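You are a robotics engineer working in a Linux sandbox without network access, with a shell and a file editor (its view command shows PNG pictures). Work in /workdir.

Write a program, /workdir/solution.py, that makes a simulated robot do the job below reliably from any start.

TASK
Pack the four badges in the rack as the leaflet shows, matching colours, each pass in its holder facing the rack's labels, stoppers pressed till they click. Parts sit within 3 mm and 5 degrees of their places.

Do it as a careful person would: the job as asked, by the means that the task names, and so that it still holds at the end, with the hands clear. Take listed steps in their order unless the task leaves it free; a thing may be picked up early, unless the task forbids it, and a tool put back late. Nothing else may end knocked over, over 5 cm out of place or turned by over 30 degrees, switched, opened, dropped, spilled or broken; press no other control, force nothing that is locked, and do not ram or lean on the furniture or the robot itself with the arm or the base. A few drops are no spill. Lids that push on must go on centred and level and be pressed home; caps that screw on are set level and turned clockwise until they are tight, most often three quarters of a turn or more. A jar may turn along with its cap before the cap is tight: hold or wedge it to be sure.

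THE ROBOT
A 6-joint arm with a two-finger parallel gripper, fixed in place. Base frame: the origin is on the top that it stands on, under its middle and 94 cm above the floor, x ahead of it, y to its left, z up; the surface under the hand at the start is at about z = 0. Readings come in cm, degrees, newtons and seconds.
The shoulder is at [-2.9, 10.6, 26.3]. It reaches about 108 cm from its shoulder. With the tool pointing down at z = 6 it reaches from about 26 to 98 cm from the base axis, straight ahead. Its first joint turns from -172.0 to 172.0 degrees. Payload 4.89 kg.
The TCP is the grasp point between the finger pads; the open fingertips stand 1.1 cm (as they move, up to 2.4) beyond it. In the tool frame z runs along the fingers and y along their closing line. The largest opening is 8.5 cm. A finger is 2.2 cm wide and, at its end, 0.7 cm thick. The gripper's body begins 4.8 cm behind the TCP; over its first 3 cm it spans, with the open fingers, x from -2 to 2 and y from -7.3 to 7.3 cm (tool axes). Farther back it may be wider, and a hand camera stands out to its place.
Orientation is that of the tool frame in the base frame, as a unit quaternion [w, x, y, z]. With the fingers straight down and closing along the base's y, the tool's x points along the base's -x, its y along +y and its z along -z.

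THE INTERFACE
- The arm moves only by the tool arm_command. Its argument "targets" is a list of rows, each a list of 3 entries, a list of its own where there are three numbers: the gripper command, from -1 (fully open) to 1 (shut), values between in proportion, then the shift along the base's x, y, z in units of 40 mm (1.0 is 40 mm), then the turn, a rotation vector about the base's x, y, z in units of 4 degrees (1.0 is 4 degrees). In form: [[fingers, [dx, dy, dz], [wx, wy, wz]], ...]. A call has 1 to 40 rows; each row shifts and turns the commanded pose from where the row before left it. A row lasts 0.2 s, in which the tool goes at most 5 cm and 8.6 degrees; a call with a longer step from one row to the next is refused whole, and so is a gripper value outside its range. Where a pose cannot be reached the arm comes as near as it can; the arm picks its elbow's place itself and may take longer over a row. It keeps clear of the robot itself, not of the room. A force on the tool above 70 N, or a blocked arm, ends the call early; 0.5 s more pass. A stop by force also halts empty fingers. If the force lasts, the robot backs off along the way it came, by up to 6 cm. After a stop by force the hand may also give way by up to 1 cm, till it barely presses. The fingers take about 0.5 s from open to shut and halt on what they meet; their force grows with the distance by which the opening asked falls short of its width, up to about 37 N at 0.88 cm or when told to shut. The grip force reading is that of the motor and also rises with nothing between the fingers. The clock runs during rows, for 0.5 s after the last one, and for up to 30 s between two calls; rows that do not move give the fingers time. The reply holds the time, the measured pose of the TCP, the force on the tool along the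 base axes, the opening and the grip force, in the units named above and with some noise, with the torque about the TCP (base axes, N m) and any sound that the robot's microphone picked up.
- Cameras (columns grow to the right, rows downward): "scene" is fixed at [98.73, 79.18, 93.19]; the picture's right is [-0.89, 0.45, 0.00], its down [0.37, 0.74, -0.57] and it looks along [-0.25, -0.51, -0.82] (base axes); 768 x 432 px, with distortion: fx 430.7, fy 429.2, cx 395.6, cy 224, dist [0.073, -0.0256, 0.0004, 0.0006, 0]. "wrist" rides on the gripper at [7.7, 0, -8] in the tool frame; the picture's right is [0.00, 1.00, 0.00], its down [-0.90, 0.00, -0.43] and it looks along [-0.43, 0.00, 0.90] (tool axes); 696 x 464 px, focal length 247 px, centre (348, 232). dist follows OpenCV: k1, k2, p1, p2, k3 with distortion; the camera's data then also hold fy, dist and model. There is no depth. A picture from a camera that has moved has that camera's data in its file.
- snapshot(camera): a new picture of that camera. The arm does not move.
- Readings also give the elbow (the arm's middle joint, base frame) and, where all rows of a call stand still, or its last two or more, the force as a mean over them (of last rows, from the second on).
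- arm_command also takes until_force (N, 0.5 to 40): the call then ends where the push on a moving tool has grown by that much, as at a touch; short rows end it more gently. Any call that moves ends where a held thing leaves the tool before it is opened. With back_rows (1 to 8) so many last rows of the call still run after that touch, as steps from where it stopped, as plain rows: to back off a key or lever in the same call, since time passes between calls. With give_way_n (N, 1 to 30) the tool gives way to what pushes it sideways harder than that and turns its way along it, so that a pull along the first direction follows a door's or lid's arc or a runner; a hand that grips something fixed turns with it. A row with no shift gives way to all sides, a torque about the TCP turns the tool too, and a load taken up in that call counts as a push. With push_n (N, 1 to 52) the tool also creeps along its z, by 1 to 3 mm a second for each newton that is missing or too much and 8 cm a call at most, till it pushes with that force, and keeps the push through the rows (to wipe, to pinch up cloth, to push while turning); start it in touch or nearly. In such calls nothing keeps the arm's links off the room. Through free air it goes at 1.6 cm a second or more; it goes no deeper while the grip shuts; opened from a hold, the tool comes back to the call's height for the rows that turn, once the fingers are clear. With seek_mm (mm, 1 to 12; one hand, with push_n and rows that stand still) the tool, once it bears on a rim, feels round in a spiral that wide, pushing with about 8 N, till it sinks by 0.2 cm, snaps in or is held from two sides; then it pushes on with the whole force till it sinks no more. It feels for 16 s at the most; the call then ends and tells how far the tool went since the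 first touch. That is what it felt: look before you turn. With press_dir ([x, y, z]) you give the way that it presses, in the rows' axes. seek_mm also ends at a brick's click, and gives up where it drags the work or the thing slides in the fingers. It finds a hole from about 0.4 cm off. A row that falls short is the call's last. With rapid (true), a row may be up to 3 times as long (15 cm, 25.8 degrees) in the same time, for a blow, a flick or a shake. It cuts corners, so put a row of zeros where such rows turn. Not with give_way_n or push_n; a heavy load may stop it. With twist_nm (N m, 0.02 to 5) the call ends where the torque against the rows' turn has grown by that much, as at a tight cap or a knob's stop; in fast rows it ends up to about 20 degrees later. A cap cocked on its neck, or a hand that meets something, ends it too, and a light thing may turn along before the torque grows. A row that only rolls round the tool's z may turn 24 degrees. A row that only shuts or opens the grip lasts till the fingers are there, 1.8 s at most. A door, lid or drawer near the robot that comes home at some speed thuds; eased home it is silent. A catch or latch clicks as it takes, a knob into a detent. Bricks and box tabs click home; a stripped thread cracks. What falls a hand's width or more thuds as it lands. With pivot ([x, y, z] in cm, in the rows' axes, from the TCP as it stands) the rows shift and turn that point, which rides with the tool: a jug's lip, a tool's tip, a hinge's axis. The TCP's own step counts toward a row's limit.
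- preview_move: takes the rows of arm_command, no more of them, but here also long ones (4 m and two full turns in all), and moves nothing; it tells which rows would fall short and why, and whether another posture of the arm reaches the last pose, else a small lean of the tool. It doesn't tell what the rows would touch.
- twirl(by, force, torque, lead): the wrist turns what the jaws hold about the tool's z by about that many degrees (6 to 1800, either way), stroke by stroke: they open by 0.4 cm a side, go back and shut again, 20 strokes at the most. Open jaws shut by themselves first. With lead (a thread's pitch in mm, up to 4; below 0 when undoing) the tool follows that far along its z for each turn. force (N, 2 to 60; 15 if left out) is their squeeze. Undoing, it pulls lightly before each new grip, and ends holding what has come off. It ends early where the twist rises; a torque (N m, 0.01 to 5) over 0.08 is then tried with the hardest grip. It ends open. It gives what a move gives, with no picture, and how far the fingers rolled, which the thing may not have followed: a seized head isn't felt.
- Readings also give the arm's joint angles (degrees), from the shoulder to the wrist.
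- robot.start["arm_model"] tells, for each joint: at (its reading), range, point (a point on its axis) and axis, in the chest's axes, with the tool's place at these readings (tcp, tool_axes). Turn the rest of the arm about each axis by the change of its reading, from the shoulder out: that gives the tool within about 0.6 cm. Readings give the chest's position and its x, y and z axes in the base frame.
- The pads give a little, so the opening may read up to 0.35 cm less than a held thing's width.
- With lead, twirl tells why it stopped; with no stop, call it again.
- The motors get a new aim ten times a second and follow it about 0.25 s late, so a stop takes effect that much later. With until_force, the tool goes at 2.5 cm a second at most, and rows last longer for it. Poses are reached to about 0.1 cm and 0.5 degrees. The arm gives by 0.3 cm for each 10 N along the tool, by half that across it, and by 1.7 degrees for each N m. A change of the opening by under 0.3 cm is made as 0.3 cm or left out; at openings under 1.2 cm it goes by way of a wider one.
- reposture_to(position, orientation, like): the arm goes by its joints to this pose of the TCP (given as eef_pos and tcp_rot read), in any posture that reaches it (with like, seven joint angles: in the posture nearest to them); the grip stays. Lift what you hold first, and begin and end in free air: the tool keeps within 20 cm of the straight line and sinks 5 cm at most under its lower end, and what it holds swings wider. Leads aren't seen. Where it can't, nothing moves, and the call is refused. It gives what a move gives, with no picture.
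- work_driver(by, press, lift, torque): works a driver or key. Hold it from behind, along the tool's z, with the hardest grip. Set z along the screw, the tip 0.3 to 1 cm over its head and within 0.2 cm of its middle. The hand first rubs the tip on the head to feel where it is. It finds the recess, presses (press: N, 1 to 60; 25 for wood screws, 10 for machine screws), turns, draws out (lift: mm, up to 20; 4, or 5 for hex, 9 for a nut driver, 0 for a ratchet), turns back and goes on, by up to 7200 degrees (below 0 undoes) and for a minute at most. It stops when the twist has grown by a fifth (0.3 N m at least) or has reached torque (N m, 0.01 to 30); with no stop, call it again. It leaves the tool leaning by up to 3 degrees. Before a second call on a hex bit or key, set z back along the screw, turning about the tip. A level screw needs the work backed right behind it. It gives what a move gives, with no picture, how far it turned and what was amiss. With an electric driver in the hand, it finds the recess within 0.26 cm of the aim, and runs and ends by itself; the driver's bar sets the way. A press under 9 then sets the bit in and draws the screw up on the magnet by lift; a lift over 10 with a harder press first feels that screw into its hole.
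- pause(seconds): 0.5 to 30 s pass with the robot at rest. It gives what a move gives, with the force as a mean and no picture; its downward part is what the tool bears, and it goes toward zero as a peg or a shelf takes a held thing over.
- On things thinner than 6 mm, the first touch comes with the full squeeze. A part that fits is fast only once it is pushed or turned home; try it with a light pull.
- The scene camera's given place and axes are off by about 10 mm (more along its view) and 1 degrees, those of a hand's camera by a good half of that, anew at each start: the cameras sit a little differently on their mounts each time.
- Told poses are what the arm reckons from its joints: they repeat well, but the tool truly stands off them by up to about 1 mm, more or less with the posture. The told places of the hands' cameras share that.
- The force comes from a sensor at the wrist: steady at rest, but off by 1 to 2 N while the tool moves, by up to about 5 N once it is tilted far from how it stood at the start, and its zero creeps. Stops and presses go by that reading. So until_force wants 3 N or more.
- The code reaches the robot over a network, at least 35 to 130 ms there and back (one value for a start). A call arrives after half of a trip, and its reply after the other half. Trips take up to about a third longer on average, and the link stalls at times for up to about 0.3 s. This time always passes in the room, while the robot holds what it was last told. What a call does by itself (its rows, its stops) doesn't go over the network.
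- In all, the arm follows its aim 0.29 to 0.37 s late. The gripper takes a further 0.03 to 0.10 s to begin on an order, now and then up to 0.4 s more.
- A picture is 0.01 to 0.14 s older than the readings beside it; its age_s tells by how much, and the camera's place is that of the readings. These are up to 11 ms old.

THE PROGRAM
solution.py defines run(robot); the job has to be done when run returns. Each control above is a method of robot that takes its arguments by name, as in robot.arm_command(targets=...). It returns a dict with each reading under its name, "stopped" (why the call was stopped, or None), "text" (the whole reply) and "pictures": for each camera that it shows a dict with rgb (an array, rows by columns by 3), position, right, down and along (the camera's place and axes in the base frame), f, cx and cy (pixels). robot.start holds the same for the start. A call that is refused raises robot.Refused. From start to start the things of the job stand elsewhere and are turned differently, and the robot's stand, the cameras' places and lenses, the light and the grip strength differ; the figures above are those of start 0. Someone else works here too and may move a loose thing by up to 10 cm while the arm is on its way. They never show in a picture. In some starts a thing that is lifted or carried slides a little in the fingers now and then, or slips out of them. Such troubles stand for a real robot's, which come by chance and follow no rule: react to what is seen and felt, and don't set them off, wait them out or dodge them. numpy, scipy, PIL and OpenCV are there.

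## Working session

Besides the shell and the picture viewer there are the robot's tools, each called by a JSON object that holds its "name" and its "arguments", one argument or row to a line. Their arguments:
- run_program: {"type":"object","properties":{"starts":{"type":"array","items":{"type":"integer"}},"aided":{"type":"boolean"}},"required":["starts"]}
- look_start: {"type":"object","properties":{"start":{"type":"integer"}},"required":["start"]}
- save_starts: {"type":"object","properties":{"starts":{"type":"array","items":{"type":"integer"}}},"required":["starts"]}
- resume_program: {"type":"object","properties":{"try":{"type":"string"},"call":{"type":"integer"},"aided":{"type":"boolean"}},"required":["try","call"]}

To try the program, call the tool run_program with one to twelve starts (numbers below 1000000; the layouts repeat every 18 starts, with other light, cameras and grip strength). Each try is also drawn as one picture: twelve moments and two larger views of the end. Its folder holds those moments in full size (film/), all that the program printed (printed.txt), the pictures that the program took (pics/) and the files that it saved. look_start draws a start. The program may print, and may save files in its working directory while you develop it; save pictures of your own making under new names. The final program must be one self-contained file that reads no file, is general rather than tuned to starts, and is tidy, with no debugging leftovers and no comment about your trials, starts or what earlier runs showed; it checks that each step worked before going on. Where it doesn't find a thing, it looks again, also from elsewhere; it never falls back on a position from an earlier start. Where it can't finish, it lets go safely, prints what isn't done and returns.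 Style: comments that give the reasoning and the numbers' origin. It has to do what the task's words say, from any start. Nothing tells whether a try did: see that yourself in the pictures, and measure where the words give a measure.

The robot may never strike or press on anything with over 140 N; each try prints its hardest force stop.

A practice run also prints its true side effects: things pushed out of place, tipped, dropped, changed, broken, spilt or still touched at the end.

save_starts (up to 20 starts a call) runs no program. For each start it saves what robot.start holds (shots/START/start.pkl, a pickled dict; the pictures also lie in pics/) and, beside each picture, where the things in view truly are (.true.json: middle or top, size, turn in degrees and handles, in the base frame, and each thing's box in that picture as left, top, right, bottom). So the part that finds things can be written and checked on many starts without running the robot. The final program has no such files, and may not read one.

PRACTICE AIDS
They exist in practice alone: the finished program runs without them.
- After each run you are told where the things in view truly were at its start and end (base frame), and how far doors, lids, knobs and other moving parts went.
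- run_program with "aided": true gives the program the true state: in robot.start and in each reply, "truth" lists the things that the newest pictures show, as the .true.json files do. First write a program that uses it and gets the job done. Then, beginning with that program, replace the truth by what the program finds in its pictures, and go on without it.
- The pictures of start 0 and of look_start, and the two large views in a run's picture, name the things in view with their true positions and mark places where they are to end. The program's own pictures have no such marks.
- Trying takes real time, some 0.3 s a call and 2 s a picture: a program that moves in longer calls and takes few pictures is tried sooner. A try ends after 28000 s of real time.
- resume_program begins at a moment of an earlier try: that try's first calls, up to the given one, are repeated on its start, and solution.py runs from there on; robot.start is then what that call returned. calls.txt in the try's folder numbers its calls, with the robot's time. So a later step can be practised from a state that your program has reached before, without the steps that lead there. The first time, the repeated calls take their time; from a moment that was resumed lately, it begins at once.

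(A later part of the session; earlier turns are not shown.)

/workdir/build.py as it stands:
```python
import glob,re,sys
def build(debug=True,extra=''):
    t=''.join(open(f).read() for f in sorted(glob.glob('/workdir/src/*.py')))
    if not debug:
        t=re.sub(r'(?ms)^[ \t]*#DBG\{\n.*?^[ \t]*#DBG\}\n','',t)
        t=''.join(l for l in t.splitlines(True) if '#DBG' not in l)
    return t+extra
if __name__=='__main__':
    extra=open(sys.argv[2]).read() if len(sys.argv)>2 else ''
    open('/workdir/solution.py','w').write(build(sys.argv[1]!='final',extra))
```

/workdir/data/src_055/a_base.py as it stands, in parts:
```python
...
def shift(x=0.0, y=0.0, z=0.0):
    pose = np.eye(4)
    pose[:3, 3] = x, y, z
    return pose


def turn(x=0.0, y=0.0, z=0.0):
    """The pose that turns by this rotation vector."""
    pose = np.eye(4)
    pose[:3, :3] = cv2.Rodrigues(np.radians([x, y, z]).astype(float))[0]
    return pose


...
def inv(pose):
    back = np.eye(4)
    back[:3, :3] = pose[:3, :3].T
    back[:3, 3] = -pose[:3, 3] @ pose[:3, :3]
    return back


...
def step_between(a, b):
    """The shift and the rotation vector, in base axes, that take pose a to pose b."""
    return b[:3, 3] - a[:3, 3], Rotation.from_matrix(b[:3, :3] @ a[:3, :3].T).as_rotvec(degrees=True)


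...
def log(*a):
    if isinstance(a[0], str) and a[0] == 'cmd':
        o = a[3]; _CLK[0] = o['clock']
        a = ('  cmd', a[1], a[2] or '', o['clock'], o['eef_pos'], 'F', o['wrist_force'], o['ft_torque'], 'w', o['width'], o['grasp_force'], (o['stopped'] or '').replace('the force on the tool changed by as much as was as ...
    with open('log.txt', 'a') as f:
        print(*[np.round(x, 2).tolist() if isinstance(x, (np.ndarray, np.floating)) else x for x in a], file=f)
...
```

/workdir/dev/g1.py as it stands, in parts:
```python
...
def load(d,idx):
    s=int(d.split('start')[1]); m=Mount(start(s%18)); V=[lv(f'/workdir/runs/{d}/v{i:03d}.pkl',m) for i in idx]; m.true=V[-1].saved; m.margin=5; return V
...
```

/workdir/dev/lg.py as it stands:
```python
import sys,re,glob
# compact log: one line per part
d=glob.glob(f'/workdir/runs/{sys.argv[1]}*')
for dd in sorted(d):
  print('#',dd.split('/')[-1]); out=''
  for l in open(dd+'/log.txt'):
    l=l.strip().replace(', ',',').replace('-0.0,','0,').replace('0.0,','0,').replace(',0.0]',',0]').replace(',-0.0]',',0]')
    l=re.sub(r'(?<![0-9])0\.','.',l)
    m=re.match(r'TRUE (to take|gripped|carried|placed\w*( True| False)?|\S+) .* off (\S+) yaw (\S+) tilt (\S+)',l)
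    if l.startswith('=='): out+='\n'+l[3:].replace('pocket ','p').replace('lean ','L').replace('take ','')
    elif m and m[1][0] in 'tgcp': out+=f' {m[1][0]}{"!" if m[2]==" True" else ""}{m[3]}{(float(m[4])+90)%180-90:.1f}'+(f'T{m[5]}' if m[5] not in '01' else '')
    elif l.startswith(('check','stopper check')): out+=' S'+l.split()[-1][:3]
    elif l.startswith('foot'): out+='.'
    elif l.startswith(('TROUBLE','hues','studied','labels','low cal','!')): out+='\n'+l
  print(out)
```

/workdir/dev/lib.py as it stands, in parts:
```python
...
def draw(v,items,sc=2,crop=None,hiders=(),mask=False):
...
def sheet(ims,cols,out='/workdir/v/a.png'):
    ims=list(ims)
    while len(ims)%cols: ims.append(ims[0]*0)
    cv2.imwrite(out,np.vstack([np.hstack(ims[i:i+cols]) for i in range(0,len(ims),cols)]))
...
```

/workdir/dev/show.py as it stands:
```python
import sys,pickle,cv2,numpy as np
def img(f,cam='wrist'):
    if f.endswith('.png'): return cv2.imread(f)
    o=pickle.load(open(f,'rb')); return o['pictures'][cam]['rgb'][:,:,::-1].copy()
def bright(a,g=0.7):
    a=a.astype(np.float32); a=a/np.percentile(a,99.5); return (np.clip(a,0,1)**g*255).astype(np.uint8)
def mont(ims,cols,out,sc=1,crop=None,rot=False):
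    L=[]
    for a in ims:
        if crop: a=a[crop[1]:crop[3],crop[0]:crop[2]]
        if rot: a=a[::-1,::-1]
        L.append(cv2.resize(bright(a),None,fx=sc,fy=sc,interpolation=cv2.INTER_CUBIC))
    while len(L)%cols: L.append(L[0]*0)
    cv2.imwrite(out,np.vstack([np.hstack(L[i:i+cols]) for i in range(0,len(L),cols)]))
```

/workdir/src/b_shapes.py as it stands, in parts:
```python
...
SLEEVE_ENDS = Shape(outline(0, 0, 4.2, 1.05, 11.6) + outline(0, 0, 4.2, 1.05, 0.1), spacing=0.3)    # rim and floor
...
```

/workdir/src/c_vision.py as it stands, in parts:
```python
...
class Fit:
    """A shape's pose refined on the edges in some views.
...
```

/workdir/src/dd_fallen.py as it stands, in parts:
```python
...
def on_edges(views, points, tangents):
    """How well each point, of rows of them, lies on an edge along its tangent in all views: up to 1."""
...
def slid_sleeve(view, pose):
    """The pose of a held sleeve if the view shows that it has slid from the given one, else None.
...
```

```bash
cd /workdir; python dev/lg.py 056_start189 | cut -c1-240; python dev/lg.py 056_start174 | cut -c1-240 | grep -v "^stopper\|^pass"
```

```text
# 056_start189

labels [.13,1.53] [[.71,-1.39,-1.06],[.19,-.41,-1.78],[-.47,.45,-.93],[-.62,-.8,-1.14]]
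low calibration [81.36,-24.86,-134.93] .84 [8.39,.15,-8.63]
studied sleeve [57.0,-51.37,63.79] .82 2
sleeve (5.3,3.8) (None,0) p3 L.0 S.99 t[.05,-.03,0]0.2 g[.05,-.02,0]0.3 c[-.01,.04,-.02]0.5 S1.0... p[.07,-.07,0]-0.1
sleeve (-5.3,3.8) (None,0) p2 L.0 S1.0 t[.06,-.04,0]0.3 g[.06,-.02,0]0.1
! hand 149.4 26.0 [15.42,.99,-13.7] tilt 0 [1.2,12.8] w .0 stopped in row 12: the held thing left the tool; the commanded pose is now the measured one thud
! lost [82.68,-25.77,26.32] [('clear badge ',[84.4,-37.7,1.1],90)]
! tracked 6 .72 [84.36,-37.74,1.16] z [.72,-.69,.01] y [.01,.03,1.0] t[.06,-.06,0]0.6T90
! tracked 10 .73 [84.36,-37.75,1.1] z [.73,-.69,.01] y [0,.02,1.0] t[.06,0,-.01]0.4T90
! tracked 0 0 [0,0,0] z [.73,-.69,.01] t[.06,0,-.01]0.4T90
! setback a part slipped out of the fingers
! truth [('clear badge ',[84.4,-37.7,1.1],90)]
! picks 15
! onward 64 130
stand up sleeve [63.14,-17.94,1.05] .0 grasp [0,.65,8.58] L90.0 g[-.02,-.04,-.08]-0.6T90
! set down 0 .16
! lost [69.19,-24.01,6.42] [('clear badge ',[67.2,-22.0,1.1],91)]
! tracked 6 1.15 [67.15,-22.14,1.04] z [.71,-.71,.01] y [0,.01,1.0] t[.14,.06,-.07]0.2T90
! tracked 10 1.08 [67.16,-22.13,1.04] z [.71,-.71,.01] y [-.01,0,1.0] t[.12,.06,-.06]0.0T90
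! tracked 0 0 [0,0,0] z [.71,-.71,.01] t[.12,.06,-.06]0.0T90
! picks 62
stand up sleeve [70.06,-19.21,0] 1.0 grasp [0,1.04,9.16] L60.0 g[-.01,.01,-.06]0.0T90
! put back
! lost [69.54,-24.51,6.71] [('clear badge ',[67.1,-22.1,1.1],90)]
! tracked 6 1.14 [67.07,-22.17,1.06] z [.7,-.71,.01] y [-.01,.01,1.0] t[.14,.04,-.11]-0.4T90
! tracked 10 1.09 [67.14,-22.12,1.06] z [.7,-.71,.01] y [0,-.02,-1.0] t[-.06,-.04,-.12]-0.4T90
! tracked 0 0 [0,0,0] z [.7,-.71,.01] t[-.06,-.04,-.12]-0.4T90
! setback the arm fell short of its aim
! truth [('clear badge ',[67.1,-22.0,1.1],90)]
! picks 61
stand up sleeve [70.06,-19.21,0] 1.0 grasp [0,-1.08,9.32] L50.0 g[-.07,.05,-.12]-0.5T90
! set down 0 .14
! lost [70.08,-20.35,13.99] []
! tracked 6 .85 [70.06,-19.21,5.97] z [.01,0,1.0] y [.02,-1.0,0] t[-.04,-.1,-.17]-0.2
! tracked 10 .87 [70.05,-19.17,5.97] z [.01,0,1.0] y [.03,-1.0,0] t[-.06,-.07,-.17]-0.7
! tracked 0 0 [0,0,0] z [.01,0,1.0] t[-.06,-.07,-.17]-0.7
stray sleeve askew 0 p2 L.0 g[-.05,.02,-.02]-0.5 c[-.13,-.01,-.07]-0.1 S.98... p[-.1,0,0]-0.1
sleeve (5.3,-3.8) (None,0) p1 L.0 S1.0 t[.05,-.03,0]0.3 g[.05,0,0]0.4 c[.09,.05,0]-0.5
! slid in hand [-1.56,-1.59,.7] [-8.61,8.45,-.02] c[1.2,.05,-.32]-0.5 S.98.
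! insert something is in the way over the pocket S1.0
! studied rack [0,-.01,.05] 2 c[1.23,.02,-.29]-0.2T12
! slid in hand [1.67,1.68,-.19] [9.12,-9.06,0] c[.16,.02,.01]-0.2T12 S1.0... p[.17,0,0]-0.1
sleeve (-5.3,-3.8) (None,0) p0 L.0 S.98 t[.03,0,0]0.2 g[.07,-.01,0]0.2 c[.02,.04,.04]-0.2 S.91... p[.1,.02,0]-0.1
studied bundle [106.52,.25,63.19] .88 2
hues [[.12,.05,-1.66],[.44,-.22,-.95],[-.39,-.32,-1.42],[-.21,.36,-.98]] ('black','orange','green','blue') votes [-3.36,-3.06,-3.28,-2.95]
bundle (-4.8,4.2) ('orange',180) p0 L35.0 S.71 t[-.08,.03,0]-0.2 g[-.12,.14,0]-0.2 c[-.1,.15,.06]-0.3 S.75... p[-.43,-.01,0]-0.1
slide bundle [2.71,11.69,-45.0] [-3.83,4.2] L25.0 S.99
! slid [.05,-.11,.1] None
bundle (-4.8,-4.2) ('black',180) p1 L.0 S.95 t[-.05,.03,0]-0.4 g[-.02,.18,0]-0.4 c[-.05,.16,.04]0.0 S.87... p[-.32,.02,0]0.1
bundle (4.8,4.2) ('blue',180) p2 L15.0 S.91 t[.08,.04,0]0.4 g[-.01,.1,0]0.4 c[.02,.21,.01]0.1 S1.0... p[.01,-.14,0]0.0
bundle (4.8,-4.2) ('green',180) p3 L20.0 S.96 t[-.06,-.07,0]-0.4 g[-.03,.07,0]-0.4 c[-.07,.13,0]0.0 S.99... p[.06,.01,0]1.0
slide bundle [6.26,-9.93,44.83] [-3.83,4.2] L25.0 S1.0
! slid [-.1,-.1,-.3] None
studied pass [82.17,-4.52,34.85] .83 2
hues [[-.61,.63,-1.06],[-.77,-.57,-1.19],[.73,-1.53,-1.15],[.04,-.04,-1.47]] ('blue','green','orange','black') votes [-4.86,-4.81,-4.85,-4.82]
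pass (-3.8,3.0) ('green',180) p3 L.0 S.94 t[-.03,.15,.02]0.1T2 g[-.06,-.03,.02]0.0 c[-.1,.02,.06]0.0 S.95............. p[-.04,-.09,.02]-0.1
pass (-3.8,-3.0) ('blue',180) p2 L.0 S.99 t[-.02,-.1,.02]0.2T2 g[-.05,.06,.02]0.0 c[0,0,.01]0.0 S.9............. p[-.01,-.03,.02]0.0
pass (3.8,3.0) ('black',180) p1 L.0 S.98 t[-.02,-.11,.02]0.3T2 g[-.05,.02,.02]0.2 c[-.12,-.02,.06]0.2 S.84............. p[-.09,-.04,.02]-0.1
pass (3.8,-3.0) ('orange',180) p0 L.0 S.99 t[-.05,-.17,.02]0.3T2 g[-.07,.01,.02]0.4 c[-.07,-.03,0]-0.3 S.92............. p[.14,.09,.02]-0.1
stopper [60.04,-10.2,157.68] p3 L.0 S.76 t[-.01,-.04,.05]0.3 g[-.01,-.01,.05]0.3 c[.06,-.06,-.04]0.1 S.83.. p![-.03,.02,.05]-0.1
stopper [47.02,-30.63,18.03] p2 L.0 S.67 t[-.04,-.05,.05]0.0 g[-.04,-.03,.05]-0.1 c[.02,-.02,-.06]0.0 S.84.. p![.02,-.09,.05]-0.1
stopper [55.4,-22.22,97.12] p1 L.0 S.76 t[-.04,-.03,.05]-0.1 g[-.04,0,.05]-0.2 c[-.03,.02,-.02]0.0 S.92.. p![.04,-.01,.05]-0.1
stopper [75.61,2.43,28.75] p0 L.0 S.98 t[.05,.03,.05]0.6 g[.01,-.04,.05]0.8 c[.1,.04,.02]0.0 S.76.. p![.04,-.11,.05]-0.1
# 056_start174

labels [.11,1.36] [[.69,-1.12,-1.23],[.26,-.28,-1.82],[-.37,.48,-1.12],[-.56,-.78,-1.37]]
low calibration [40.2,45.03,-90.14] .86 [7.84,-.15,-8.15]
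studied sleeve [43.89,4.18,83.04] .57 2
sleeve (-5.3,3.8) (None,0) p3 L.0 S1.0 t[-.02,.04,0]-0.2 g[-.02,.05,0]-0.1
! hand 102.6 26.0 [-.05,-.01,-.37] tilt 0 [14.5,26.1] w 2.07 c[-.05,-.01,-.37]0.2 S.99... p[-.02,-.03,0]0.0
sleeve (5.3,3.8) (None,0) p2 L.0 S1.0 t[-.05,.09,0]-0.1 g[-.04,0,0]0.0 c[-.02,.02,.01]0.2 S.99... p[-.01,.02,0]0.0
sleeve (-5.3,-3.8) (None,0) p1 L.0 S.99 t[0,.09,0]-0.2 g[.02,0,0]-0.4 c[0,.08,-.02]0.1 S1.0.... p[.07,.1,0]0.1
sleeve (5.3,-3.8) (None,0) p0 L.0 S.98 t[-.04,.09,0]-0.1 g[-.03,.01,0]0.0
! hand 239.9 26.0 [0,-.02,-.35] tilt 0 [14.5,26.1] w 2.07 c[0,-.02,-.35]0.2 S.93....
! gauge .36.... p[.04,.1,0]0.0
studied bundle [42.47,79.48,118.25] .62 2
hues [[.01,.07,-1.18],[.55,-.33,-.95],[-.33,-.24,-1.05],[-.19,.38,-.93]] ('black','orange','green','blue') votes [-5.42,-5.53,-4.96,-5.16]
bundle (-4.8,4.2) ('orange',180) p0 L.0 S.93 t[-.04,.02,0]-0.2 g[.01,.14,0]-0.4 c[-.05,.18,0]0.0 S.93... p[.24,.12,0]0.2
bundle (4.8,4.2) ('blue',180) p2 L.0 S.68 t[.05,-.05,0]-0.4 g[.01,.13,0]-0.2 c[.04,.12,0]0.0 S.95... p[.31,.11,0]0.1
bundle (-4.8,-4.2) ('black',180) p1 L.0 S.93 t[-.04,-.06,0]-0.2 g[.01,.1,0]-0.4
! hand 396.0 27.0 [-9.96,.05,-14.66] tilt 0 [1.5,11.9] w .0 stopped in row 14: the held thing left the tool; the commanded pose is now the measured one thud
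! lost [40.19,39.81,27.0] [('black lanyar',[49.3,35.1,1.2],103)]
! tracked 6 .45 [49.27,35.2,.81] z [.95,-.31,-.06] y [.05,-.01,1.0] t[-.11,-.12,-.03]1.0T98
! tracked 10 .43 [49.27,35.18,.84] z [.94,-.3,-.14] y [-.14,.02,-.99] t[.1,.14,-.02]0.4T98
! tracked 0 0 [0,0,0] z [.94,-.3,-.14] t[.1,.14,-.02]0.4T98
! setback a part slipped out of the fingers
! truth [('black lanyar',[49.2,35.1,.7],98)]
! picks 25
studied sleeve [43.88,4.1,83.06] .88 2
stand up bundle [43.88,4.1,1.0] 1.0 grasp [0,-1.37,8.26] L70.0 g[.17,.05,-.16]2.6T99
! lost [52.3,34.24,10.18] [('black lanyar',[49.9,34.5,.6],90)]
! tracked 6 .77 [49.99,34.55,.83] z [.98,-.2,-.01] y [0,0,-1.0] t[.06,.23,-.08]-0.2T90
! tracked 10 .73 [49.99,34.55,.82] z [.98,-.2,0] y [0,-.01,-1.0] t[.06,.22,-.07]-0.2T90
! tracked 0 0 [0,0,0] z [.98,-.2,0] t[.06,.22,-.07]-0.2T90
! setback a part slipped out of the fingers
! truth [('black lanyar',[49.9,34.5,.6],90)]
! picks 39
studied sleeve [43.86,4.13,83.02] .86 2
stand up bundle [43.86,4.13,1.0] 1.0 grasp [0,-1.42,8.52] L60.0 g[0,-.07,-.19]0.9T92
! set down 0 .18
! lost [43.76,2.76,13.93] []
! tracked 6 .59 [44.13,5.44,6.09] z [.04,.25,.97] y [.11,.96,-.26] t[-.01,-.14,-.02]-0.4T16
! tracked 10 .55 [44.2,5.4,6.07] z [.04,.26,.97] y [.12,.96,-.26] t[-.08,-.12,0]0.2T16
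! tracked 0 0 [0,0,0] z [.04,.26,.97] t[-.08,-.12,0]0.2T16
stray bundle askew 0 p1 L.0 g[-.1,.08,.03]0.2T16 c[-.07,.12,.01]0.0 S.97... p[.12,.02,0]0.1
bundle (4.8,-4.2) ('green',180) p3 L20.0 S.96 t[.03,-.09,0]0.6 g[-.01,.09,0]-0.3 c[.01,.15,-.02]0.1 S.92... p[-.01,-.06,0]0.0
studied pass [24.33,57.37,98.47] .75 2
hues [[-.51,.62,-1.02],[-.68,-.57,-1.22],[.72,-1.41,-1.11],[.12,-.08,-1.51]] ('blue','green','orange','black') votes [-4.78,-4.74,-4.79,-4.74]
! hand 991.3 27.0 [.04,-.02,-.6] tilt 0 [17.3,25.8] w .08 c[.04,-.02,-.6]0.0 S.87............. p[.09,.1,.02]0.3
! studied rack [-.04,.06,-.06] 2 c[-.15,.01,.01]-0.1.. p![-.07,.11,.05]0.1
```

```bash
cd /workdir; cat src/dd_fallen.py; grep -n -B12 -A3 "put back" runs/056_start189/log.txt | cut -c1-260; grep -n -B6 -A3 "slid in hand" runs/056_start189/log.txt | cut -c1-200
```

```text
# ------------------------------------------------------------------- seeing a fallen part

def on_edges(views, points, tangents):
    """How well each point, of rows of them, lies on an edge along its tangent in all views: up to 1."""
    total = count = 0
    for view in views:
        uv = view.project(points)
        way = unit(view.project(points + 0.1 * tangents) - uv) @ (1, -1j)
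        total = total - (sample(view.edges, uv) @ (1, 1j) * way ** 2).real
        count = count + sample(view.free, uv)
    return total / np.maximum(count, 2.5)       # two views can agree by chance


def slid_sleeve(view, pose):
    """The pose of a held sleeve if the view shows that it has slid from the given one, else None.

    The camera looks into its mouth and sees both rim and floor; the flat parts it sees only edge-on.
    """
    grip = shift(z=10)
    poses = np.array([pose @ shift(x, 0, z) @ grip @ turn(y=tilt) @ inv(grip) for x, z, tilt in itertools.product(
        np.arange(-1, 1.1, 0.1), np.arange(-2, 0.9, 0.2), np.arange(-14, 14.1, 0.7))])
    turns, across = poses[:, :3, :3].swapaxes(1, 2), np.abs(SLEEVE_ENDS.tangents[:, 1]) > 0.7
    scores = on_edges([view], SLEEVE_ENDS.points[across] @ turns + poses[:, None, :3, 3],
                      SLEEVE_ENDS.tangents[across] @ turns).mean(1)
    fit = max((Fit([view], SLEEVE_ENDS, guess, (0.3, 0.05, 0.3, 0.5, 2, 0.5), (2, 2))
               for guess in [pose, *poses[np.argsort(-scores)[:10]]]), key=lambda fit: fit.support)
    # The fit is good to 0.25 cm sideways, 0.5 cm in height and 1.5 degrees.  A sleeve that has
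    # only sunk by less than 1 cm goes in as it is, and it can't move out of the pads' plane.
    move, spin = step_between(np.eye(4), inv(pose) @ fit.pose)
    log('in hand', move, spin, round(fit.support, 2))  #DBG
    if fit.support > 0.8 and (abs(move[0]) > 0.4 or abs(move[2]) > 1 or abs(spin[1]) > 2):
        return pose @ shift(move[0], 0, move[2]) @ turn(y=spin[1])
    return None


def straight_edges(view, things):
    """The rays to both ends of each straight edge in a view, less the edges of the known things."""
    grey = np.uint8(np.clip(view.image.mean(2) * 15, 0, 255))
    lines = cv2.createLineSegmentDetector(quant=0.7).detect(grey)[0].reshape(-1, 2, 2)
    lines = lines[(np.linalg.norm(lines[:, 0] - lines[:, 1], axis=1) > 12) & sample(view.free, lines).all(1)]
    rays = np.dstack([(lines - view.centre) / view.f, np.ones((len(lines), 2))]) @ view.camera[:3, :3].T
    eye = view.camera[:3, 3]
    for pose, blocks in things:
        normal = unit(np.cross(rays[:, 0], rays[:, 1]))
        known = ~view.in_sight(eye + 150 * rays.mean(1), [(pose, np.add(blocks, [[-0.5], [0.5]]))])
        known &= np.abs(normal @ pose[:3, :3]).min(1) < 0.04
        if len(blocks) > 4:             # the rack and the stands are modelled edge for edge
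            corners = unit(apply(pose, [corners_of(*b) for b in blocks]) - eye)
            known &= ((np.abs(corners @ normal.T) < 0.008).sum(1) > 1).any(0)
        rays = rays[~known]
    return rays


def distinct(rows, scores, room, spare, count):
    """Indices of the best rows of points that lie mostly clear of the known things, and apart."""
    kept = []
    for k in np.argsort(-scores):
        if (len(kept) < count and (room.distance(rows[k]) > spare).mean() > 0.6
                and all(np.linalg.norm((rows[k] - rows[other]).mean(0)) > 0.6 for other in kept)):
            kept.append(k)
    return kept


def loose_edges(views, things, centre, radius):
    """The ends, in space, of edges that many views agree on and that belong to no known thing."""
    found = [np.zeros((0, 2, 3))]
    seen = [(view.camera[:3, 3], straight_edges(view, things)) for view in views]
    for (eye, rays), (other_eye, others) in itertools.permutations(seen, 2):
        # Each edge in one view is cut with the plane of each edge in the other.
        normal = unit(np.cross(others[:, 0], others[:, 1]))
        slant = np.einsum("aek,bk->abe", rays, normal) + 1e-12
        ends = eye + rays[:, None] * ((normal @ (other_eye - eye))[:, None] / slant)[..., None]
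        middle, length = ends.mean(2), np.linalg.norm(ends[:, :, 0] - ends[:, :, 1], axis=2)
        overlap = np.einsum("abek,bk->abe", np.cross(others, (middle - other_eye)[:, :, None]), normal) * (1, -1) > 0
        sound = overlap & (np.abs(slant) > 0.1) & (ends[..., 2] > 0) & (ends[..., 2] < 15)
        found.append(ends[sound.all(2) & (length > 2.5) & (length < 12.5)
                          & (np.linalg.norm(middle - centre, axis=2) < radius)])
    ends = np.concatenate(found)[:30000]        # the most rows that OpenCV samples at once
    if not len(ends):
        return ends
    rows, way = np.linspace(ends[:, 0], ends[:, 1], 12, axis=1)[:, 1:-1], ends[:, 1:] - ends[:, :1]
    scores = on_edges(views, rows, unit(way)).mean(1) * np.linalg.norm(way, axis=(1, 2)) ** 0.25
    return ends[distinct(rows, scores, Room(things), 0.1, 40)]


def guess_fallen(views, kind, things, centre, radius):
    """Likely poses of a part: it is laid against each loose edge and swung round it."""
    half_x, half_y, height = (3.5, 0, BUNDLE.size[2]) if kind is BUNDLE else kind.size
    end = upended(kind) if kind is STOPPER else np.eye(4)       # a stopper is as wide as that only at its top
    swings = np.array([turn(x=angle) @ corner @ end for angle in range(0, 360, 8)
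                       for corner in (shift(half_x, half_y), shift(half_x, -half_y), turn(y=90) @ shift(half_x))])
    edges = loose_edges(views, things, centre, radius)
    poses = np.reshape([pose_of(a, [b - a, np.cross(UP, b - a), np.cross(b - a, np.cross(UP, b - a))]) @ swings
                        for a, b in [*edges, *edges[:, ::-1]]], (-1, 4, 4))
    if not len(poses):
        return []
    shape = Shape(face_outline(half_x, 0, 0, height)) if kind is BUNDLE else FALLEN[kind]
    turns, along = poses[:, :3, :3].swapaxes(1, 2), np.abs(shape.tangents[::2, 0]) > 0.7
    rows = shape.points[::2] @ turns + poses[:, None, :3, 3]
    hits = on_edges(views, rows, shape.tangents[::2] @ turns)
    resting = np.abs(rows[..., 2].min(1) - 2) < 2.5     # on the table, a stand or the rack's walls
    scores = (hits[:, along].mean(1) + hits[:, ~along].mean(1)) * resting
    return [pose @ way for pose in poses[distinct(rows, scores, Room(things), -0.2, 25)]
            for way in (np.eye(4), upended(kind))]


def upended(kind):
    return shift(z=kind.size[2]) @ turn(y=180)


def resting_stopper(views, pose, hiders):
    """A stopper's edges are faint and alike, so a free fit may have it rolled the wrong way.  This
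    gives the way of resting on the table that fits best, unless the free fit is clearly better."""
    level, shape = flat(*apply(pose, (0, 0, 0.85))[:2], yaw_of(pose)), FALLEN[STOPPER]
    fits = [Fit(views, shape, laid(level, angle), (0.3, 0.3, 0.3, 0, 3, 3), (4, 3, 2, 2), hiders)
            for angle in STOPPER_RESTS]
    best = max(fits, key=lambda fit: fit.support * (abs(lowest(STOPPER, fit.pose)) < 0.25))
    return best.pose if best.support > 0.85 * Fit(views, shape, pose, hiders=hiders).support else pose


def fit_fallen(views, kind, guesses, room, hiders, likeness):
    """(merit, pose) of the best fit in all six freedoms.  A fit loses merit for what is hidden
    of it, for reaching into other things or hanging in the air, and by likeness(pose), 0 to 1."""
    shape, middle = FALLEN[kind], shift(z=kind.size[2] / 2)
    core = patch(kind.size[0] - 0.5, 0, 0.5, kind.size[2] - 0.5)[::3, ::3].reshape(-1, 3)

    def judged(guess):
        fit = Fit(views, shape, guess, (1, 1, 1, 10, 10, 10), (4, 3, 2, 2), hiders)
        shown = sum(len(match.points) for match in fit.matches) / len(views) / len(shape.points)
        outer, inner = (room.distance(apply(fit.pose, points)) for points in (shape.points, core))
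        rests = (outer > -0.15).mean() * (inner > -0.15).mean() * (outer.min() < 0.6)
        return fit.support * np.sqrt(shown) * rests * likeness(fit.pose), fit.pose

    fits = [judged(guess) for guess in guesses]
    # Edges side by side trap a fit, so the best ones start again from a little way off.
    for nudges in np.random.default_rng(0).normal(0, (0.25,) * 3 + (4,) * 3, (2, 5, 6)):
        fits += [judged(pose @ middle @ shift(*nudge[:3]) @ turn(*nudge[3:]) @ inv(middle))
                 for _, pose in sorted(fits, key=lambda fit: -fit[0])[:4] for nudge in nudges]
    return max(fits, key=lambda fit: fit[0], default=(0, None))
261-  cmd 2  417.5 [69.53, -24.52, 6.17] F [-0.3, -0.2, 0.1] [0.03, -0.05, -0.01] w 8.51 0.1  
262-      lag [0.01, -0.01, -0.03] [0.0, 0.11, 0.04]
263-  cmd 15 {'until_force': 5} 421.3 [69.54, -24.53, 2.17] F [-0.4, -0.4, -0.1] [0.08, -0.07, -0.02] w 8.51 0.1  
264-      lag [0.01, -0.03, 0.02] [0.0, 0.11, 0.04]
265-  cmd 2  423.3 [69.55, -24.54, 2.21] F [-0.4, -0.5, 0.5] [0.07, -0.1, -0.03] w 8.38 34.1  
266-      lag [0.02, -0.03, 0.05] [0.0, 0.07, 0.02]
267-look 47 gripped sleeve [69.52, -24.54, 2.17]
268-TRUE gripped clear badge sleeve off [-0.01, 0.01, -0.06] yaw -180.0 tilt 90 [0.0, 2.1]
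269-  cmd 11  426.4 [69.51, -24.51, 15.76] F [0.0, -1.1, -1.2] [0.2, 0.03, -0.05] w 8.38 33.8  
270-      lag [-0.03, 0.01, -0.02] [0.0, 0.05, 0.02]
271-  cmd 21  430.6 [70.62, -18.75, 21.27] F [0.0, -0.1, -0.3] [0.06, 0.04, 0.01] w 8.38 33.6  
272-      lag [0.56, -0.64, 7.07] [2.87, 3.56, 1.13]
273:! put back
274-  cmd 17  434.8 [69.58, -24.62, 10.19] F [-0.1, -0.3, -0.5] [0.06, -0.01, -0.01] w 8.38 34.1  
275-      lag [0.02, -0.09, -0.02] [-0.24, 0.04, -0.19]
276-  cmd 29 {'until_force': 4} 441.2 [69.57, -24.51, 2.21] F [-0.2, -0.9, 0.3] [0.19, -0.02, -0.05] w 8.38 33.9 stopped in row 29: touch 
455-      lag [-0.02, 0.01, 0.04] [0.04, 0.01, -0.03]
456-  cmd 9  730.7 [77.65, -28.51, 26.27] F [-0.2, -0.1, -0.7] [0.01, -0.05, 0.02] w 2.08 34.0  
457-      lag [0.0, 0.06, -0.0] [-0.2, 0.05, 0.47]
458-look 78 over pocket [77.65, -28.53, 26.25]
459-TRUE carried clear badge sleeve off [0.09, 0.05, 0.0] yaw 179.5 tilt 0 [14.9, 26.5]
460-in hand [-2.23, 0.04, 0.7] [-0.07, 12.06, -0.33] 0.92
461:! slid in hand [-1.56, -1.59, 0.7] [-8.61, 8.45, -0.02]
462-TRUE carried clear badge sleeve off [1.2, 0.05, -0.32] yaw 179.5 tilt 0 [14.9, 26.5]
463-  cmd 4  732.8 [77.6, -28.61, 25.85] F [-0.2, 0.0, -0.8] [0.01, -0.04, 0.0] w 2.08 33.6  
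464-      lag [-0.02, -0.02, 0.06] [-0.13, 0.07, 0.11]
--
478-! studied rack [-0.0, -0.01, 0.05] 2
479-  cmd 7  748.3 [77.7, -28.63, 25.79] F [-0.6, -0.1, -0.8] [0.02, -0.11, 0.0] w 2.08 34.0  
480-      lag [0.07, -0.03, -0.01] [-0.17, 0.18, 0.09]
481-look 81 over pocket [77.67, -28.64, 25.78]
482-TRUE carried clear badge sleeve off [1.23, 0.02, -0.29] yaw 179.8 tilt 12 [13.8, 26.9]
483-in hand [2.37, 0.05, -0.18] [0.12, -12.85, 0.08] 0.95
484:! slid in hand [1.67, 1.68, -0.19] [9.12, -9.06, -0.0]
485-TRUE carried clear badge sleeve off [0.16, 0.02, 0.01] yaw 179.8 tilt 12 [13.8, 26.9]
486-  cmd 4  750.5 [77.76, -28.47, 26.31] F [0.2, -0.4, -0.6] [0.06, 0.04, 0.01] w 2.08 34.1  
487-      lag [0.02, 0.02, 0.06] [-0.03, -0.18, 0.09]
```

```bash
cd /workdir/dev; cat lib.py | head -70; cat g1.py; grep -h "^in hand" ../runs/0[45]*/log.txt | awk '{print $NF}' | sort | uniq -c | tail -40; grep "^in hand" ../runs/0[45]*/log.txt | python -c "
import sys,re
for l in sys.stdin:
    v=[float(x) for x in re.findall(r'-?\d+\.\d+',l.split('in hand')[1])]
    if abs(v[0])>.4 or abs(v[2])>1 or abs(v[4])>2: print(l.strip()[8:])
"
```

```text
import sys,pickle,json,glob,time
sys.path.insert(0,'/workdir'); sys.path.insert(0,'/workdir/dev')
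import build
exec(compile(build.build(),'sol','exec'))
from show import bright,mont,img
np.set_printoptions(precision=2,suppress=True,linewidth=200)
def start(s): return pickle.load(open(f'/workdir/shots/{s}/start.pkl','rb'))
def truth(s): return json.load(open(f'/workdir/shots/{s}/pics/000_scene.true.json'))['things']
def ldv(f,m,w=None):
    o=pickle.load(open(f,'rb')); return View(o['pictures']['wrist'],o.get('width',8.5) if w is None else w,m)
def draw(v,items,sc=2,crop=None,hiders=(),mask=False):
    im=cv2.resize(bright(v.rgb[:,:,::-1]),None,fx=sc,fy=sc,interpolation=cv2.INTER_CUBIC)
    for shape,pose in items:
        P=apply(pose,shape.points); P=P[v.shows(P,[(pose,shape.blocks),*hiders])]
        for q in (v.project(P)+0.5)*sc-0.5: cv2.circle(im,(int(round(q[0]*16)),int(round(q[1]*16))),14,(255,0,255),-1,cv2.LINE_AA,4)
    if mask:
        c,_=cv2.findContours(cv2.resize(v.free,None,fx=sc,fy=sc,interpolation=0),cv2.RETR_LIST,cv2.CHAIN_APPROX_SIMPLE); cv2.drawContours(im,c,-1,(0,255,0),1)
    if crop: im=im[int(crop[1]*sc):int(crop[3]*sc),int(crop[0]*sc):int(crop[2]*sc)]
    return im
def sheet(ims,cols,out='/workdir/v/a.png'):
    ims=list(ims)
    while len(ims)%cols: ims.append(ims[0]*0)
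    cv2.imwrite(out,np.vstack([np.hstack(ims[i:i+cols]) for i in range(0,len(ims),cols)]))
def xyy(T): return np.array([T[0,3],T[1,3],yaw_of(T)])
def mount4():
    m=Mount(start(4)); _a=np.radians(25.45)
    m.true=m.told@turn(-0.259,0.655,0.139); m.true[:3,3]+=[-0.517,-0.179,-0.78]; m.margin=4; return m
def lv(f,m):
    o=pickle.load(open(f,'rb')); p=dict(o['picture']); p['rgb']=cv2.imdecode(p['rgb'],1)
    v=View(p,o['width'],m); v.truth=o['truth']; v.tag=o['tag']; v.saved=o['mount']; v.state=o.get('state'); return v
def views(d,m): return [lv(f,m) for f in sorted(glob.glob(f'/workdir/{d}/v[0-9]*.pkl'))]
def dm(m): 
    e=inv(m.told)@m.true; return np.r_[e[:3,3],Rotation.from_matrix(e[:3,:3]).as_rotvec(degrees=True)]
def tparts(T,kind):
    out=[]
    for t in T:
        k=[k for k in ('stopper','sleeve','bundle','pass') if k in t['name']][0]
        if k==kind: out.append(shift(t['centre'][0],t['centre'][1],t['foot_top_z'][0])@turn(z=t['yaw']+180))
    return out
def tstand(s,kind):
    T=tparts(truth(s),kind); c=T[0].copy(); c[:3,3]=np.mean([t[:3,3] for t in T],0); c[2,3]=0; return c
def err(a,b):
    e=xyy(inv(b)@a); e[2]=(e[2]+90)%180-90; return e

class NoArm: pass
def kit_of(v):
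    s=v.state; k=Kit(NoArm()); k.arm.mount=v.mount; k.rack,k.leaflet,k.stoppers,k.packed,k.labels=s['rack'],s['leaflet'],s['stoppers'],s['packed'],s['labels']
    for K in STEPS[:3]:
        if K.name in s['stands']: k.stands[K]=Stand(K,s['stands'][K.name][0]); k.stands[K].parts=s['stands'][K.name][1]
    return k
def run_views(d):
    s=int(d.split('start')[1]); f=sorted(glob.glob(f'/workdir/runs/{d}/v[0-9]*.pkl')); m=Mount(start(s%18)); V=[lv(x,m) for x in f]
    m.true=V[-1].saved; m.margin=5; return V
_kit_of=kit_of
def kit_of(v,strays=False):
    k=_kit_of(v)
    if strays:
        for n,c,p in v.state.get('strays',[]): s=Stray({K.name:K for K in STEPS}[n],c); s.pose=p; k.strays.append(s)
    return k
from fl import *
def episodes(run):
    """(dir, views, truth of the stray, state) for each track_down"""
    out=[]
    for d in sorted(glob.glob(f'/workdir/runs/{run}*')):
        d=d.split('/')[-1]; cur=None
        for l in open(f'/workdir/runs/{d}/log.txt'):
            if l.startswith('look'):
                w=l.split()
                if w[2]=='track':
                    if cur is None or cur['new']: cur=dict(d=d,kind=w[3],v=[],fits=[],new=False); out.append(cur)
                    cur['v'].append(int(w[1]))
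                else: cur=None
            elif l.startswith('! tracked') and cur:
                w=l.split(); n=int(w[2]); vec=[np.array(ast.literal_eval(x)) for x in re.findall(r'\[.*?\]',l)]
                if cur['fits'] and n<=cur['fits'][-1][0]:
                    old=cur; cur=dict(d=d,kind=old['kind'],v=old['v'][-n:],fits=[],new=False); old['v']=old['v'][:-n]; out.append(cur)
                cur['fits'].append((n,float(w[3]),*vec))
    return out
def load(d,idx):
    s=int(d.split('start')[1]); m=Mount(start(s%18)); V=[lv(f'/workdir/runs/{d}/v{i:03d}.pkl',m) for i in idx]; m.true=V[-1].saved; m.margin=5; return V
def fitpose(e,k=-1):
    n,mer,c,z,y=e['fits'][k]; K={K.name:K for K in STEPS}[e['kind']]; return pose_of(c,[np.cross(y,z),y,z])@shift(z=-K.size[2]/2)
if __name__=='__main__':
    E=episodes('035')
    for i,e in enumerate(E): print(i,e['d'],e['v'][:1],len(e['v']),[(f[0],f[1]) for f in e['fits']])
      1 0.68
      1 0.7
      2 0.72
      2 0.74
      3 0.75
      2 0.76
      5 0.77
      4 0.79
      5 0.8
      5 0.81
      4 0.82
      2 0.83
      3 0.84
      6 0.85
      8 0.86
      6 0.87
      7 0.88
      8 0.89
     14 0.9
     16 0.91
     26 0.92
     18 0.93
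     13 0.94
     25 0.95
     18 0.96
     16 0.97
     20 0.98
      5 0.99
     12 1.0
044_start113/log.txt:in hand [1.81, -0.02, -0.57] [-0.33, -8.82, 0.11] 0.79
053_start136/log.txt:in hand [-2.31, -0.02, 0.77] [0.04, 12.18, 0.04] 0.92
053_start136/log.txt:in hand [2.42, 0.01, 0.87] [-0.02, -12.87, 0.03] 0.9
056_start168/log.txt:in hand [-1.99, 0.05, 0.24] [-0.0, 7.0, -0.38] 0.89
056_start168/log.txt:in hand [1.95, -0.0, 0.48] [-0.07, -7.28, 0.15] 0.87
056_start168/log.txt:in hand [-2.01, 0.01, 0.62] [0.15, 6.92, -0.18] 0.9
056_start168/log.txt:in hand [2.1, -0.03, 0.51] [0.04, -7.92, -0.17] 0.93
056_start178/log.txt:in hand [-2.22, 0.02, 0.32] [-0.04, 8.56, 0.13] 0.95
056_start178/log.txt:in hand [2.05, 0.0, 0.02] [-0.04, -7.59, 0.01] 0.96
056_start178/log.txt:in hand [-2.28, -0.0, 0.81] [0.06, 13.07, 0.4] 0.98
056_start178/log.txt:in hand [2.3, 0.01, -0.08] [-0.11, -13.22, -0.04] 0.92
056_start178/log.txt:in hand [-2.32, 0.04, 0.58] [0.4, 8.51, 0.17] 0.92
056_start178/log.txt:in hand [2.35, 0.01, -0.17] [0.02, -9.35, -0.05] 0.92
056_start189/log.txt:in hand [-2.23, 0.04, 0.7] [-0.07, 12.06, -0.33] 0.92
056_start189/log.txt:in hand [2.37, 0.05, -0.18] [0.12, -12.85, 0.08] 0.95
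```

```bash
cd /workdir; for s in 053_start136 056_start168 056_start178; do grep -B2 -A2 -E "^in hand \[-?[12]" runs/$s/log.txt | grep -v "slid in" | cut -c1-150; done; grep -l "slid in hand" runs/*/log.txt; cd dev; python - <<'E'
from g1 import *
ims=[]
for d,i in (('056_start189',78),):
    v,=load(d,[i]); t=[t for t in v.truth if 'sleeve' in t['name'] and t['centre'][2]>15][0]
    pose=shift(*t['centre'])@turn(z=t['yaw'])@shift(z=-5.8)
    s=slid_sleeve(v,pose); print(s is not None, Fit([v],SLEEVE_ENDS,pose,(0.3,0.05,0.3,0.5,2,0.5),(2,2)).support)
    ims+=[draw(v,[],2,(150,100,550,440)),draw(v,[(SLEEVE_ENDS,pose)]+([(SLEEVE_ENDS,s)] if s is not None else []),2,(150,100,550,440))]
sheet(ims,2)
E
```

```text
look 18 over pocket [79.98, 35.61, 26.36]
TRUE carried clear badge sleeve off [0.02, 0.02, -0.02] yaw 179.8 tilt 0 [14.9, 26.5]
in hand [-2.31, -0.02, 0.77] [0.04, 12.18, 0.04] 0.92
TRUE carried clear badge sleeve off [1.23, 0.02, -0.41] yaw 179.9 tilt 0 [14.9, 26.5]
--
look 21 over pocket [80.03, 35.53, 26.97]
TRUE carried clear badge sleeve off [1.27, 0.03, 0.78] yaw -179.5 tilt 12 [14.9, 28.0]
in hand [2.42, 0.01, 0.87] [-0.02, -12.87, 0.03] 0.9
TRUE carried clear badge sleeve off [0.15, 0.03, 0.02] yaw -179.5 tilt 12 [14.9, 28.0]
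look 17 over pocket [75.22, 40.61, 26.25]
TRUE carried clear badge sleeve off [-0.03, 0.01, 0.03] yaw -179.8 tilt 0 [14.9, 26.5]
in hand [-1.99, 0.05, 0.24] [-0.0, 7.0, -0.38] 0.89
TRUE carried clear badge sleeve off [1.27, 0.01, -0.01] yaw -179.8 tilt 0 [14.9, 26.5]
--
look 20 over pocket [75.34, 41.22, 26.74]
TRUE carried clear badge sleeve off [1.18, 0.02, 0.46] yaw -179.9 tilt 7 [14.9, 27.5]
in hand [1.95, -0.0, 0.48] [-0.07, -7.28, 0.15] 0.87
TRUE carried clear badge sleeve off [-0.03, 0.02, 0.03] yaw -179.9 tilt 7 [14.9, 27.5]
--
look 28 over pocket [75.18, 19.78, 26.29]
TRUE carried clear badge sleeve off [-0.05, 0.05, 0.03] yaw -180.0 tilt 0 [14.9, 26.5]
in hand [-2.01, 0.01, 0.62] [0.15, 6.92, -0.18] 0.9
TRUE carried clear badge sleeve off [1.32, 0.05, -0.39] yaw -180.0 tilt 0 [14.9, 26.5]
--
look 31 over pocket [75.24, 20.49, 26.67]
TRUE carried clear badge sleeve off [1.36, 0.07, 0.42] yaw -179.7 tilt 7 [14.9, 27.4]
in hand [2.1, -0.03, 0.51] [0.04, -7.92, -0.17] 0.93
TRUE carried clear badge sleeve off [0.05, 0.07, -0.04] yaw -179.7 tilt 7 [14.9, 27.4]
look 22 over pocket [85.13, 25.21, 26.28]
TRUE carried clear badge sleeve off [-0.07, -0.07, 0.05] yaw 179.8 tilt 0 [14.9, 26.5]
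in hand [-2.22, 0.02, 0.32] [-0.04, 8.56, 0.13] 0.95
TRUE carried clear badge sleeve off [1.31, -0.07, -0.01] yaw 179.9 tilt 0 [14.9, 26.5]
--
look 25 over pocket [84.96, 25.91, 26.76]
TRUE carried clear badge sleeve off [1.31, -0.06, 0.05] yaw 179.7 tilt 8 [14.4, 27.0]
in hand [2.05, 0.0, 0.02] [-0.04, -7.59, 0.01] 0.96
TRUE carried clear badge sleeve off [0.04, -0.06, 0.07] yaw 179.7 tilt 8 [14.4, 27.0]
--
look 29 over pocket [85.13, 14.84, 26.28]
TRUE carried clear badge sleeve off [-0.03, -0.07, 0.01] yaw 179.4 tilt 0 [14.9, 26.5]
in hand [-2.28, -0.0, 0.81] [0.06, 13.07, 0.4] 0.98
TRUE carried clear badge sleeve off [1.07, -0.07, -0.42] yaw 179.3 tilt 0 [14.9, 26.5]
--
look 32 over pocket [84.99, 14.85, 25.69]
TRUE carried clear badge sleeve off [1.07, -0.02, -0.43] yaw 179.8 tilt 13 [13.6, 26.8]
in hand [2.3, 0.01, -0.08] [-0.11, -13.22, -0.04] 0.92
TRUE carried clear badge sleeve off [0.05, -0.02, -0.21] yaw 179.8 tilt 13 [13.6, 26.8]
--
look 36 over pocket [85.1, 4.44, 26.3]
TRUE carried clear badge sleeve off [-0.05, -0.05, 0.08] yaw 179.7 tilt 0 [14.8, 26.5]
in hand [-2.32, 0.04, 0.58] [0.4, 8.51, 0.17] 0.92
TRUE carried clear badge sleeve off [1.46, -0.05, -0.22] yaw 179.7 tilt 0 [14.8, 26.5]
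--
look 39 over pocket [84.93, 5.19, 25.99]
TRUE carried clear badge sleeve off [1.48, -0.06, -0.29] yaw 179.6 tilt 8 [14.1, 26.8]
in hand [2.35, 0.01, -0.17] [0.02, -9.35, -0.05] 0.92
TRUE carried clear badge sleeve off [0.06, -0.06, -0.05] yaw 179.6 tilt 8 [14.1, 26.8]
runs/038_start75/log.txt
runs/038_start79/log.txt
runs/038_start85/log.txt
runs/040_start103/log.txt
runs/040_start104/log.txt
runs/040_start106/log.txt
runs/053_start136/log.txt
runs/056_start168/log.txt
runs/056_start178/log.txt
runs/056_start189/log.txt
True 0.9079012101696383
```

View /workdir/v/a.png

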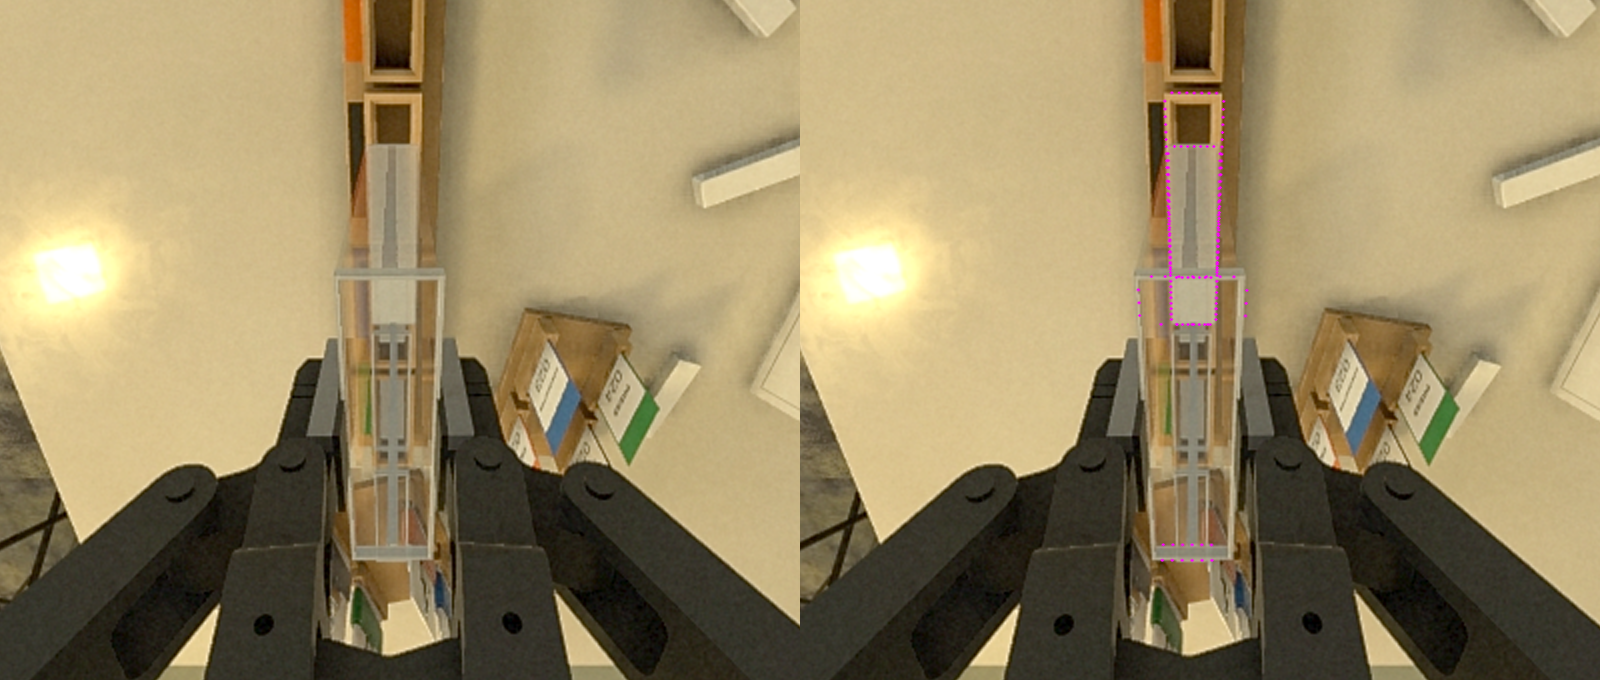

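```bash
cd /workdir/dev; cat > s20.py <<'E'
from g1 import *
def fits(view,pose):
    grip = shift(z=10)
    poses = np.array([pose @ shift(x, 0, z) @ grip @ turn(y=tilt) @ inv(grip) for x, z, tilt in itertools.product(
        np.arange(-1, 1.1, 0.1), np.arange(-2, 0.9, 0.2), np.arange(-14, 14.1, 0.7))])
    turns, across = poses[:, :3, :3].swapaxes(1, 2), np.abs(SLEEVE_ENDS.tangents[:, 1]) > 0.7
    scores = on_edges([view], SLEEVE_ENDS.points[across] @ turns + poses[:, None, :3, 3], SLEEVE_ENDS.tangents[across] @ turns).mean(1)
    return [Fit([view], SLEEVE_ENDS, guess, (0.3, 0.05, 0.3, 0.5, 2, 0.5), (2, 2)) for guess in [pose, *poses[np.argsort(-scores)[:10]]]]
rng=np.random.default_rng(0); R=[]
for f in sorted(glob.glob('/workdir/runs/05[2356]*/log.txt')+glob.glob('/workdir/runs/04[04]*/log.txt')):
    d=f.split('/')[-2]; L=open(f).read().split('\n')
    for a,b in zip(L,L[1:]):
        if a.startswith('look') and 'over pocket' in a and b.startswith('TRUE carried clear') and ' tilt 0 ' in b:
            v,=load(d,[int(a.split()[1])]); t=[t for t in v.truth if 'sleeve' in t['name'] and t['centre'][2]>15][0]
            true=shift(*t['centre'])@turn(z=t['yaw'])@shift(z=-5.8)
            for case in range(3):
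                g=shift(z=10); s=(shift(rng.uniform(-.8,.8),0,rng.uniform(0,1.5))@g@turn(y=rng.uniform(-12,12))@inv(g)) if case else np.eye(4)
                prior=true@s; F=fits(v,prior)
                R.append((d,case,np.concatenate(step_between(np.eye(4),inv(prior)@true))[[0,2,4]],[(x.support,np.concatenate(step_between(np.eye(4),inv(prior)@x.pose))[[0,2,4]]) for x in F]))
pickle.dump(R,open('/workdir/data/s20.pkl','wb')); print(len(R))
E
time python s20.py; cat > s21.py <<'E'
import pickle,numpy as np
R=pickle.load(open('/workdir/data/s20.pkl','rb'))
big=lambda m:abs(m[0])>.4 or abs(m[1])>1 or abs(m[2])>2
for margin in (0,0.05,0.1,0.15,0.2,0.25):
    fp=n0=ok=miss=wrong=n1=0
    for d,case,true,F in R:
        k=max(range(len(F)),key=lambda k:F[k][0]+margin*(k==0)); s,m=F[k]
        if not (s>0.8 and big(m)): m=np.zeros(3)
        if case==0: n0+=1; fp+=m.any()
        elif abs(true[0])>.6 or abs(true[2])>3.5:
            n1+=1; good=abs(m-true)[0]<.45 and abs(m-true)[2]<3; ok+=good; miss+=not m.any(); wrong+=m.any() and not good
    print(margin,'false',fp,'/',n0,'slid ok',ok,'missed',miss,'wrong',wrong,'/',n1)
E
python s21.py
```

```text
711
0 false 7 / 237 slid ok 322 missed 58 wrong 11 / 391
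0.05 false 4 / 237 slid ok 322 missed 58 wrong 11 / 391
0.1 false 2 / 237 slid ok 322 missed 58 wrong 11 / 391
0.15 false 1 / 237 slid ok 321 missed 59 wrong 11 / 391
0.2 false 1 / 237 slid ok 318 missed 62 wrong 11 / 391
0.25 false 0 / 237 slid ok 315 missed 65 wrong 11 / 391
real	6m15.029s
user	6m5.843s
sys	0m7.676s
```

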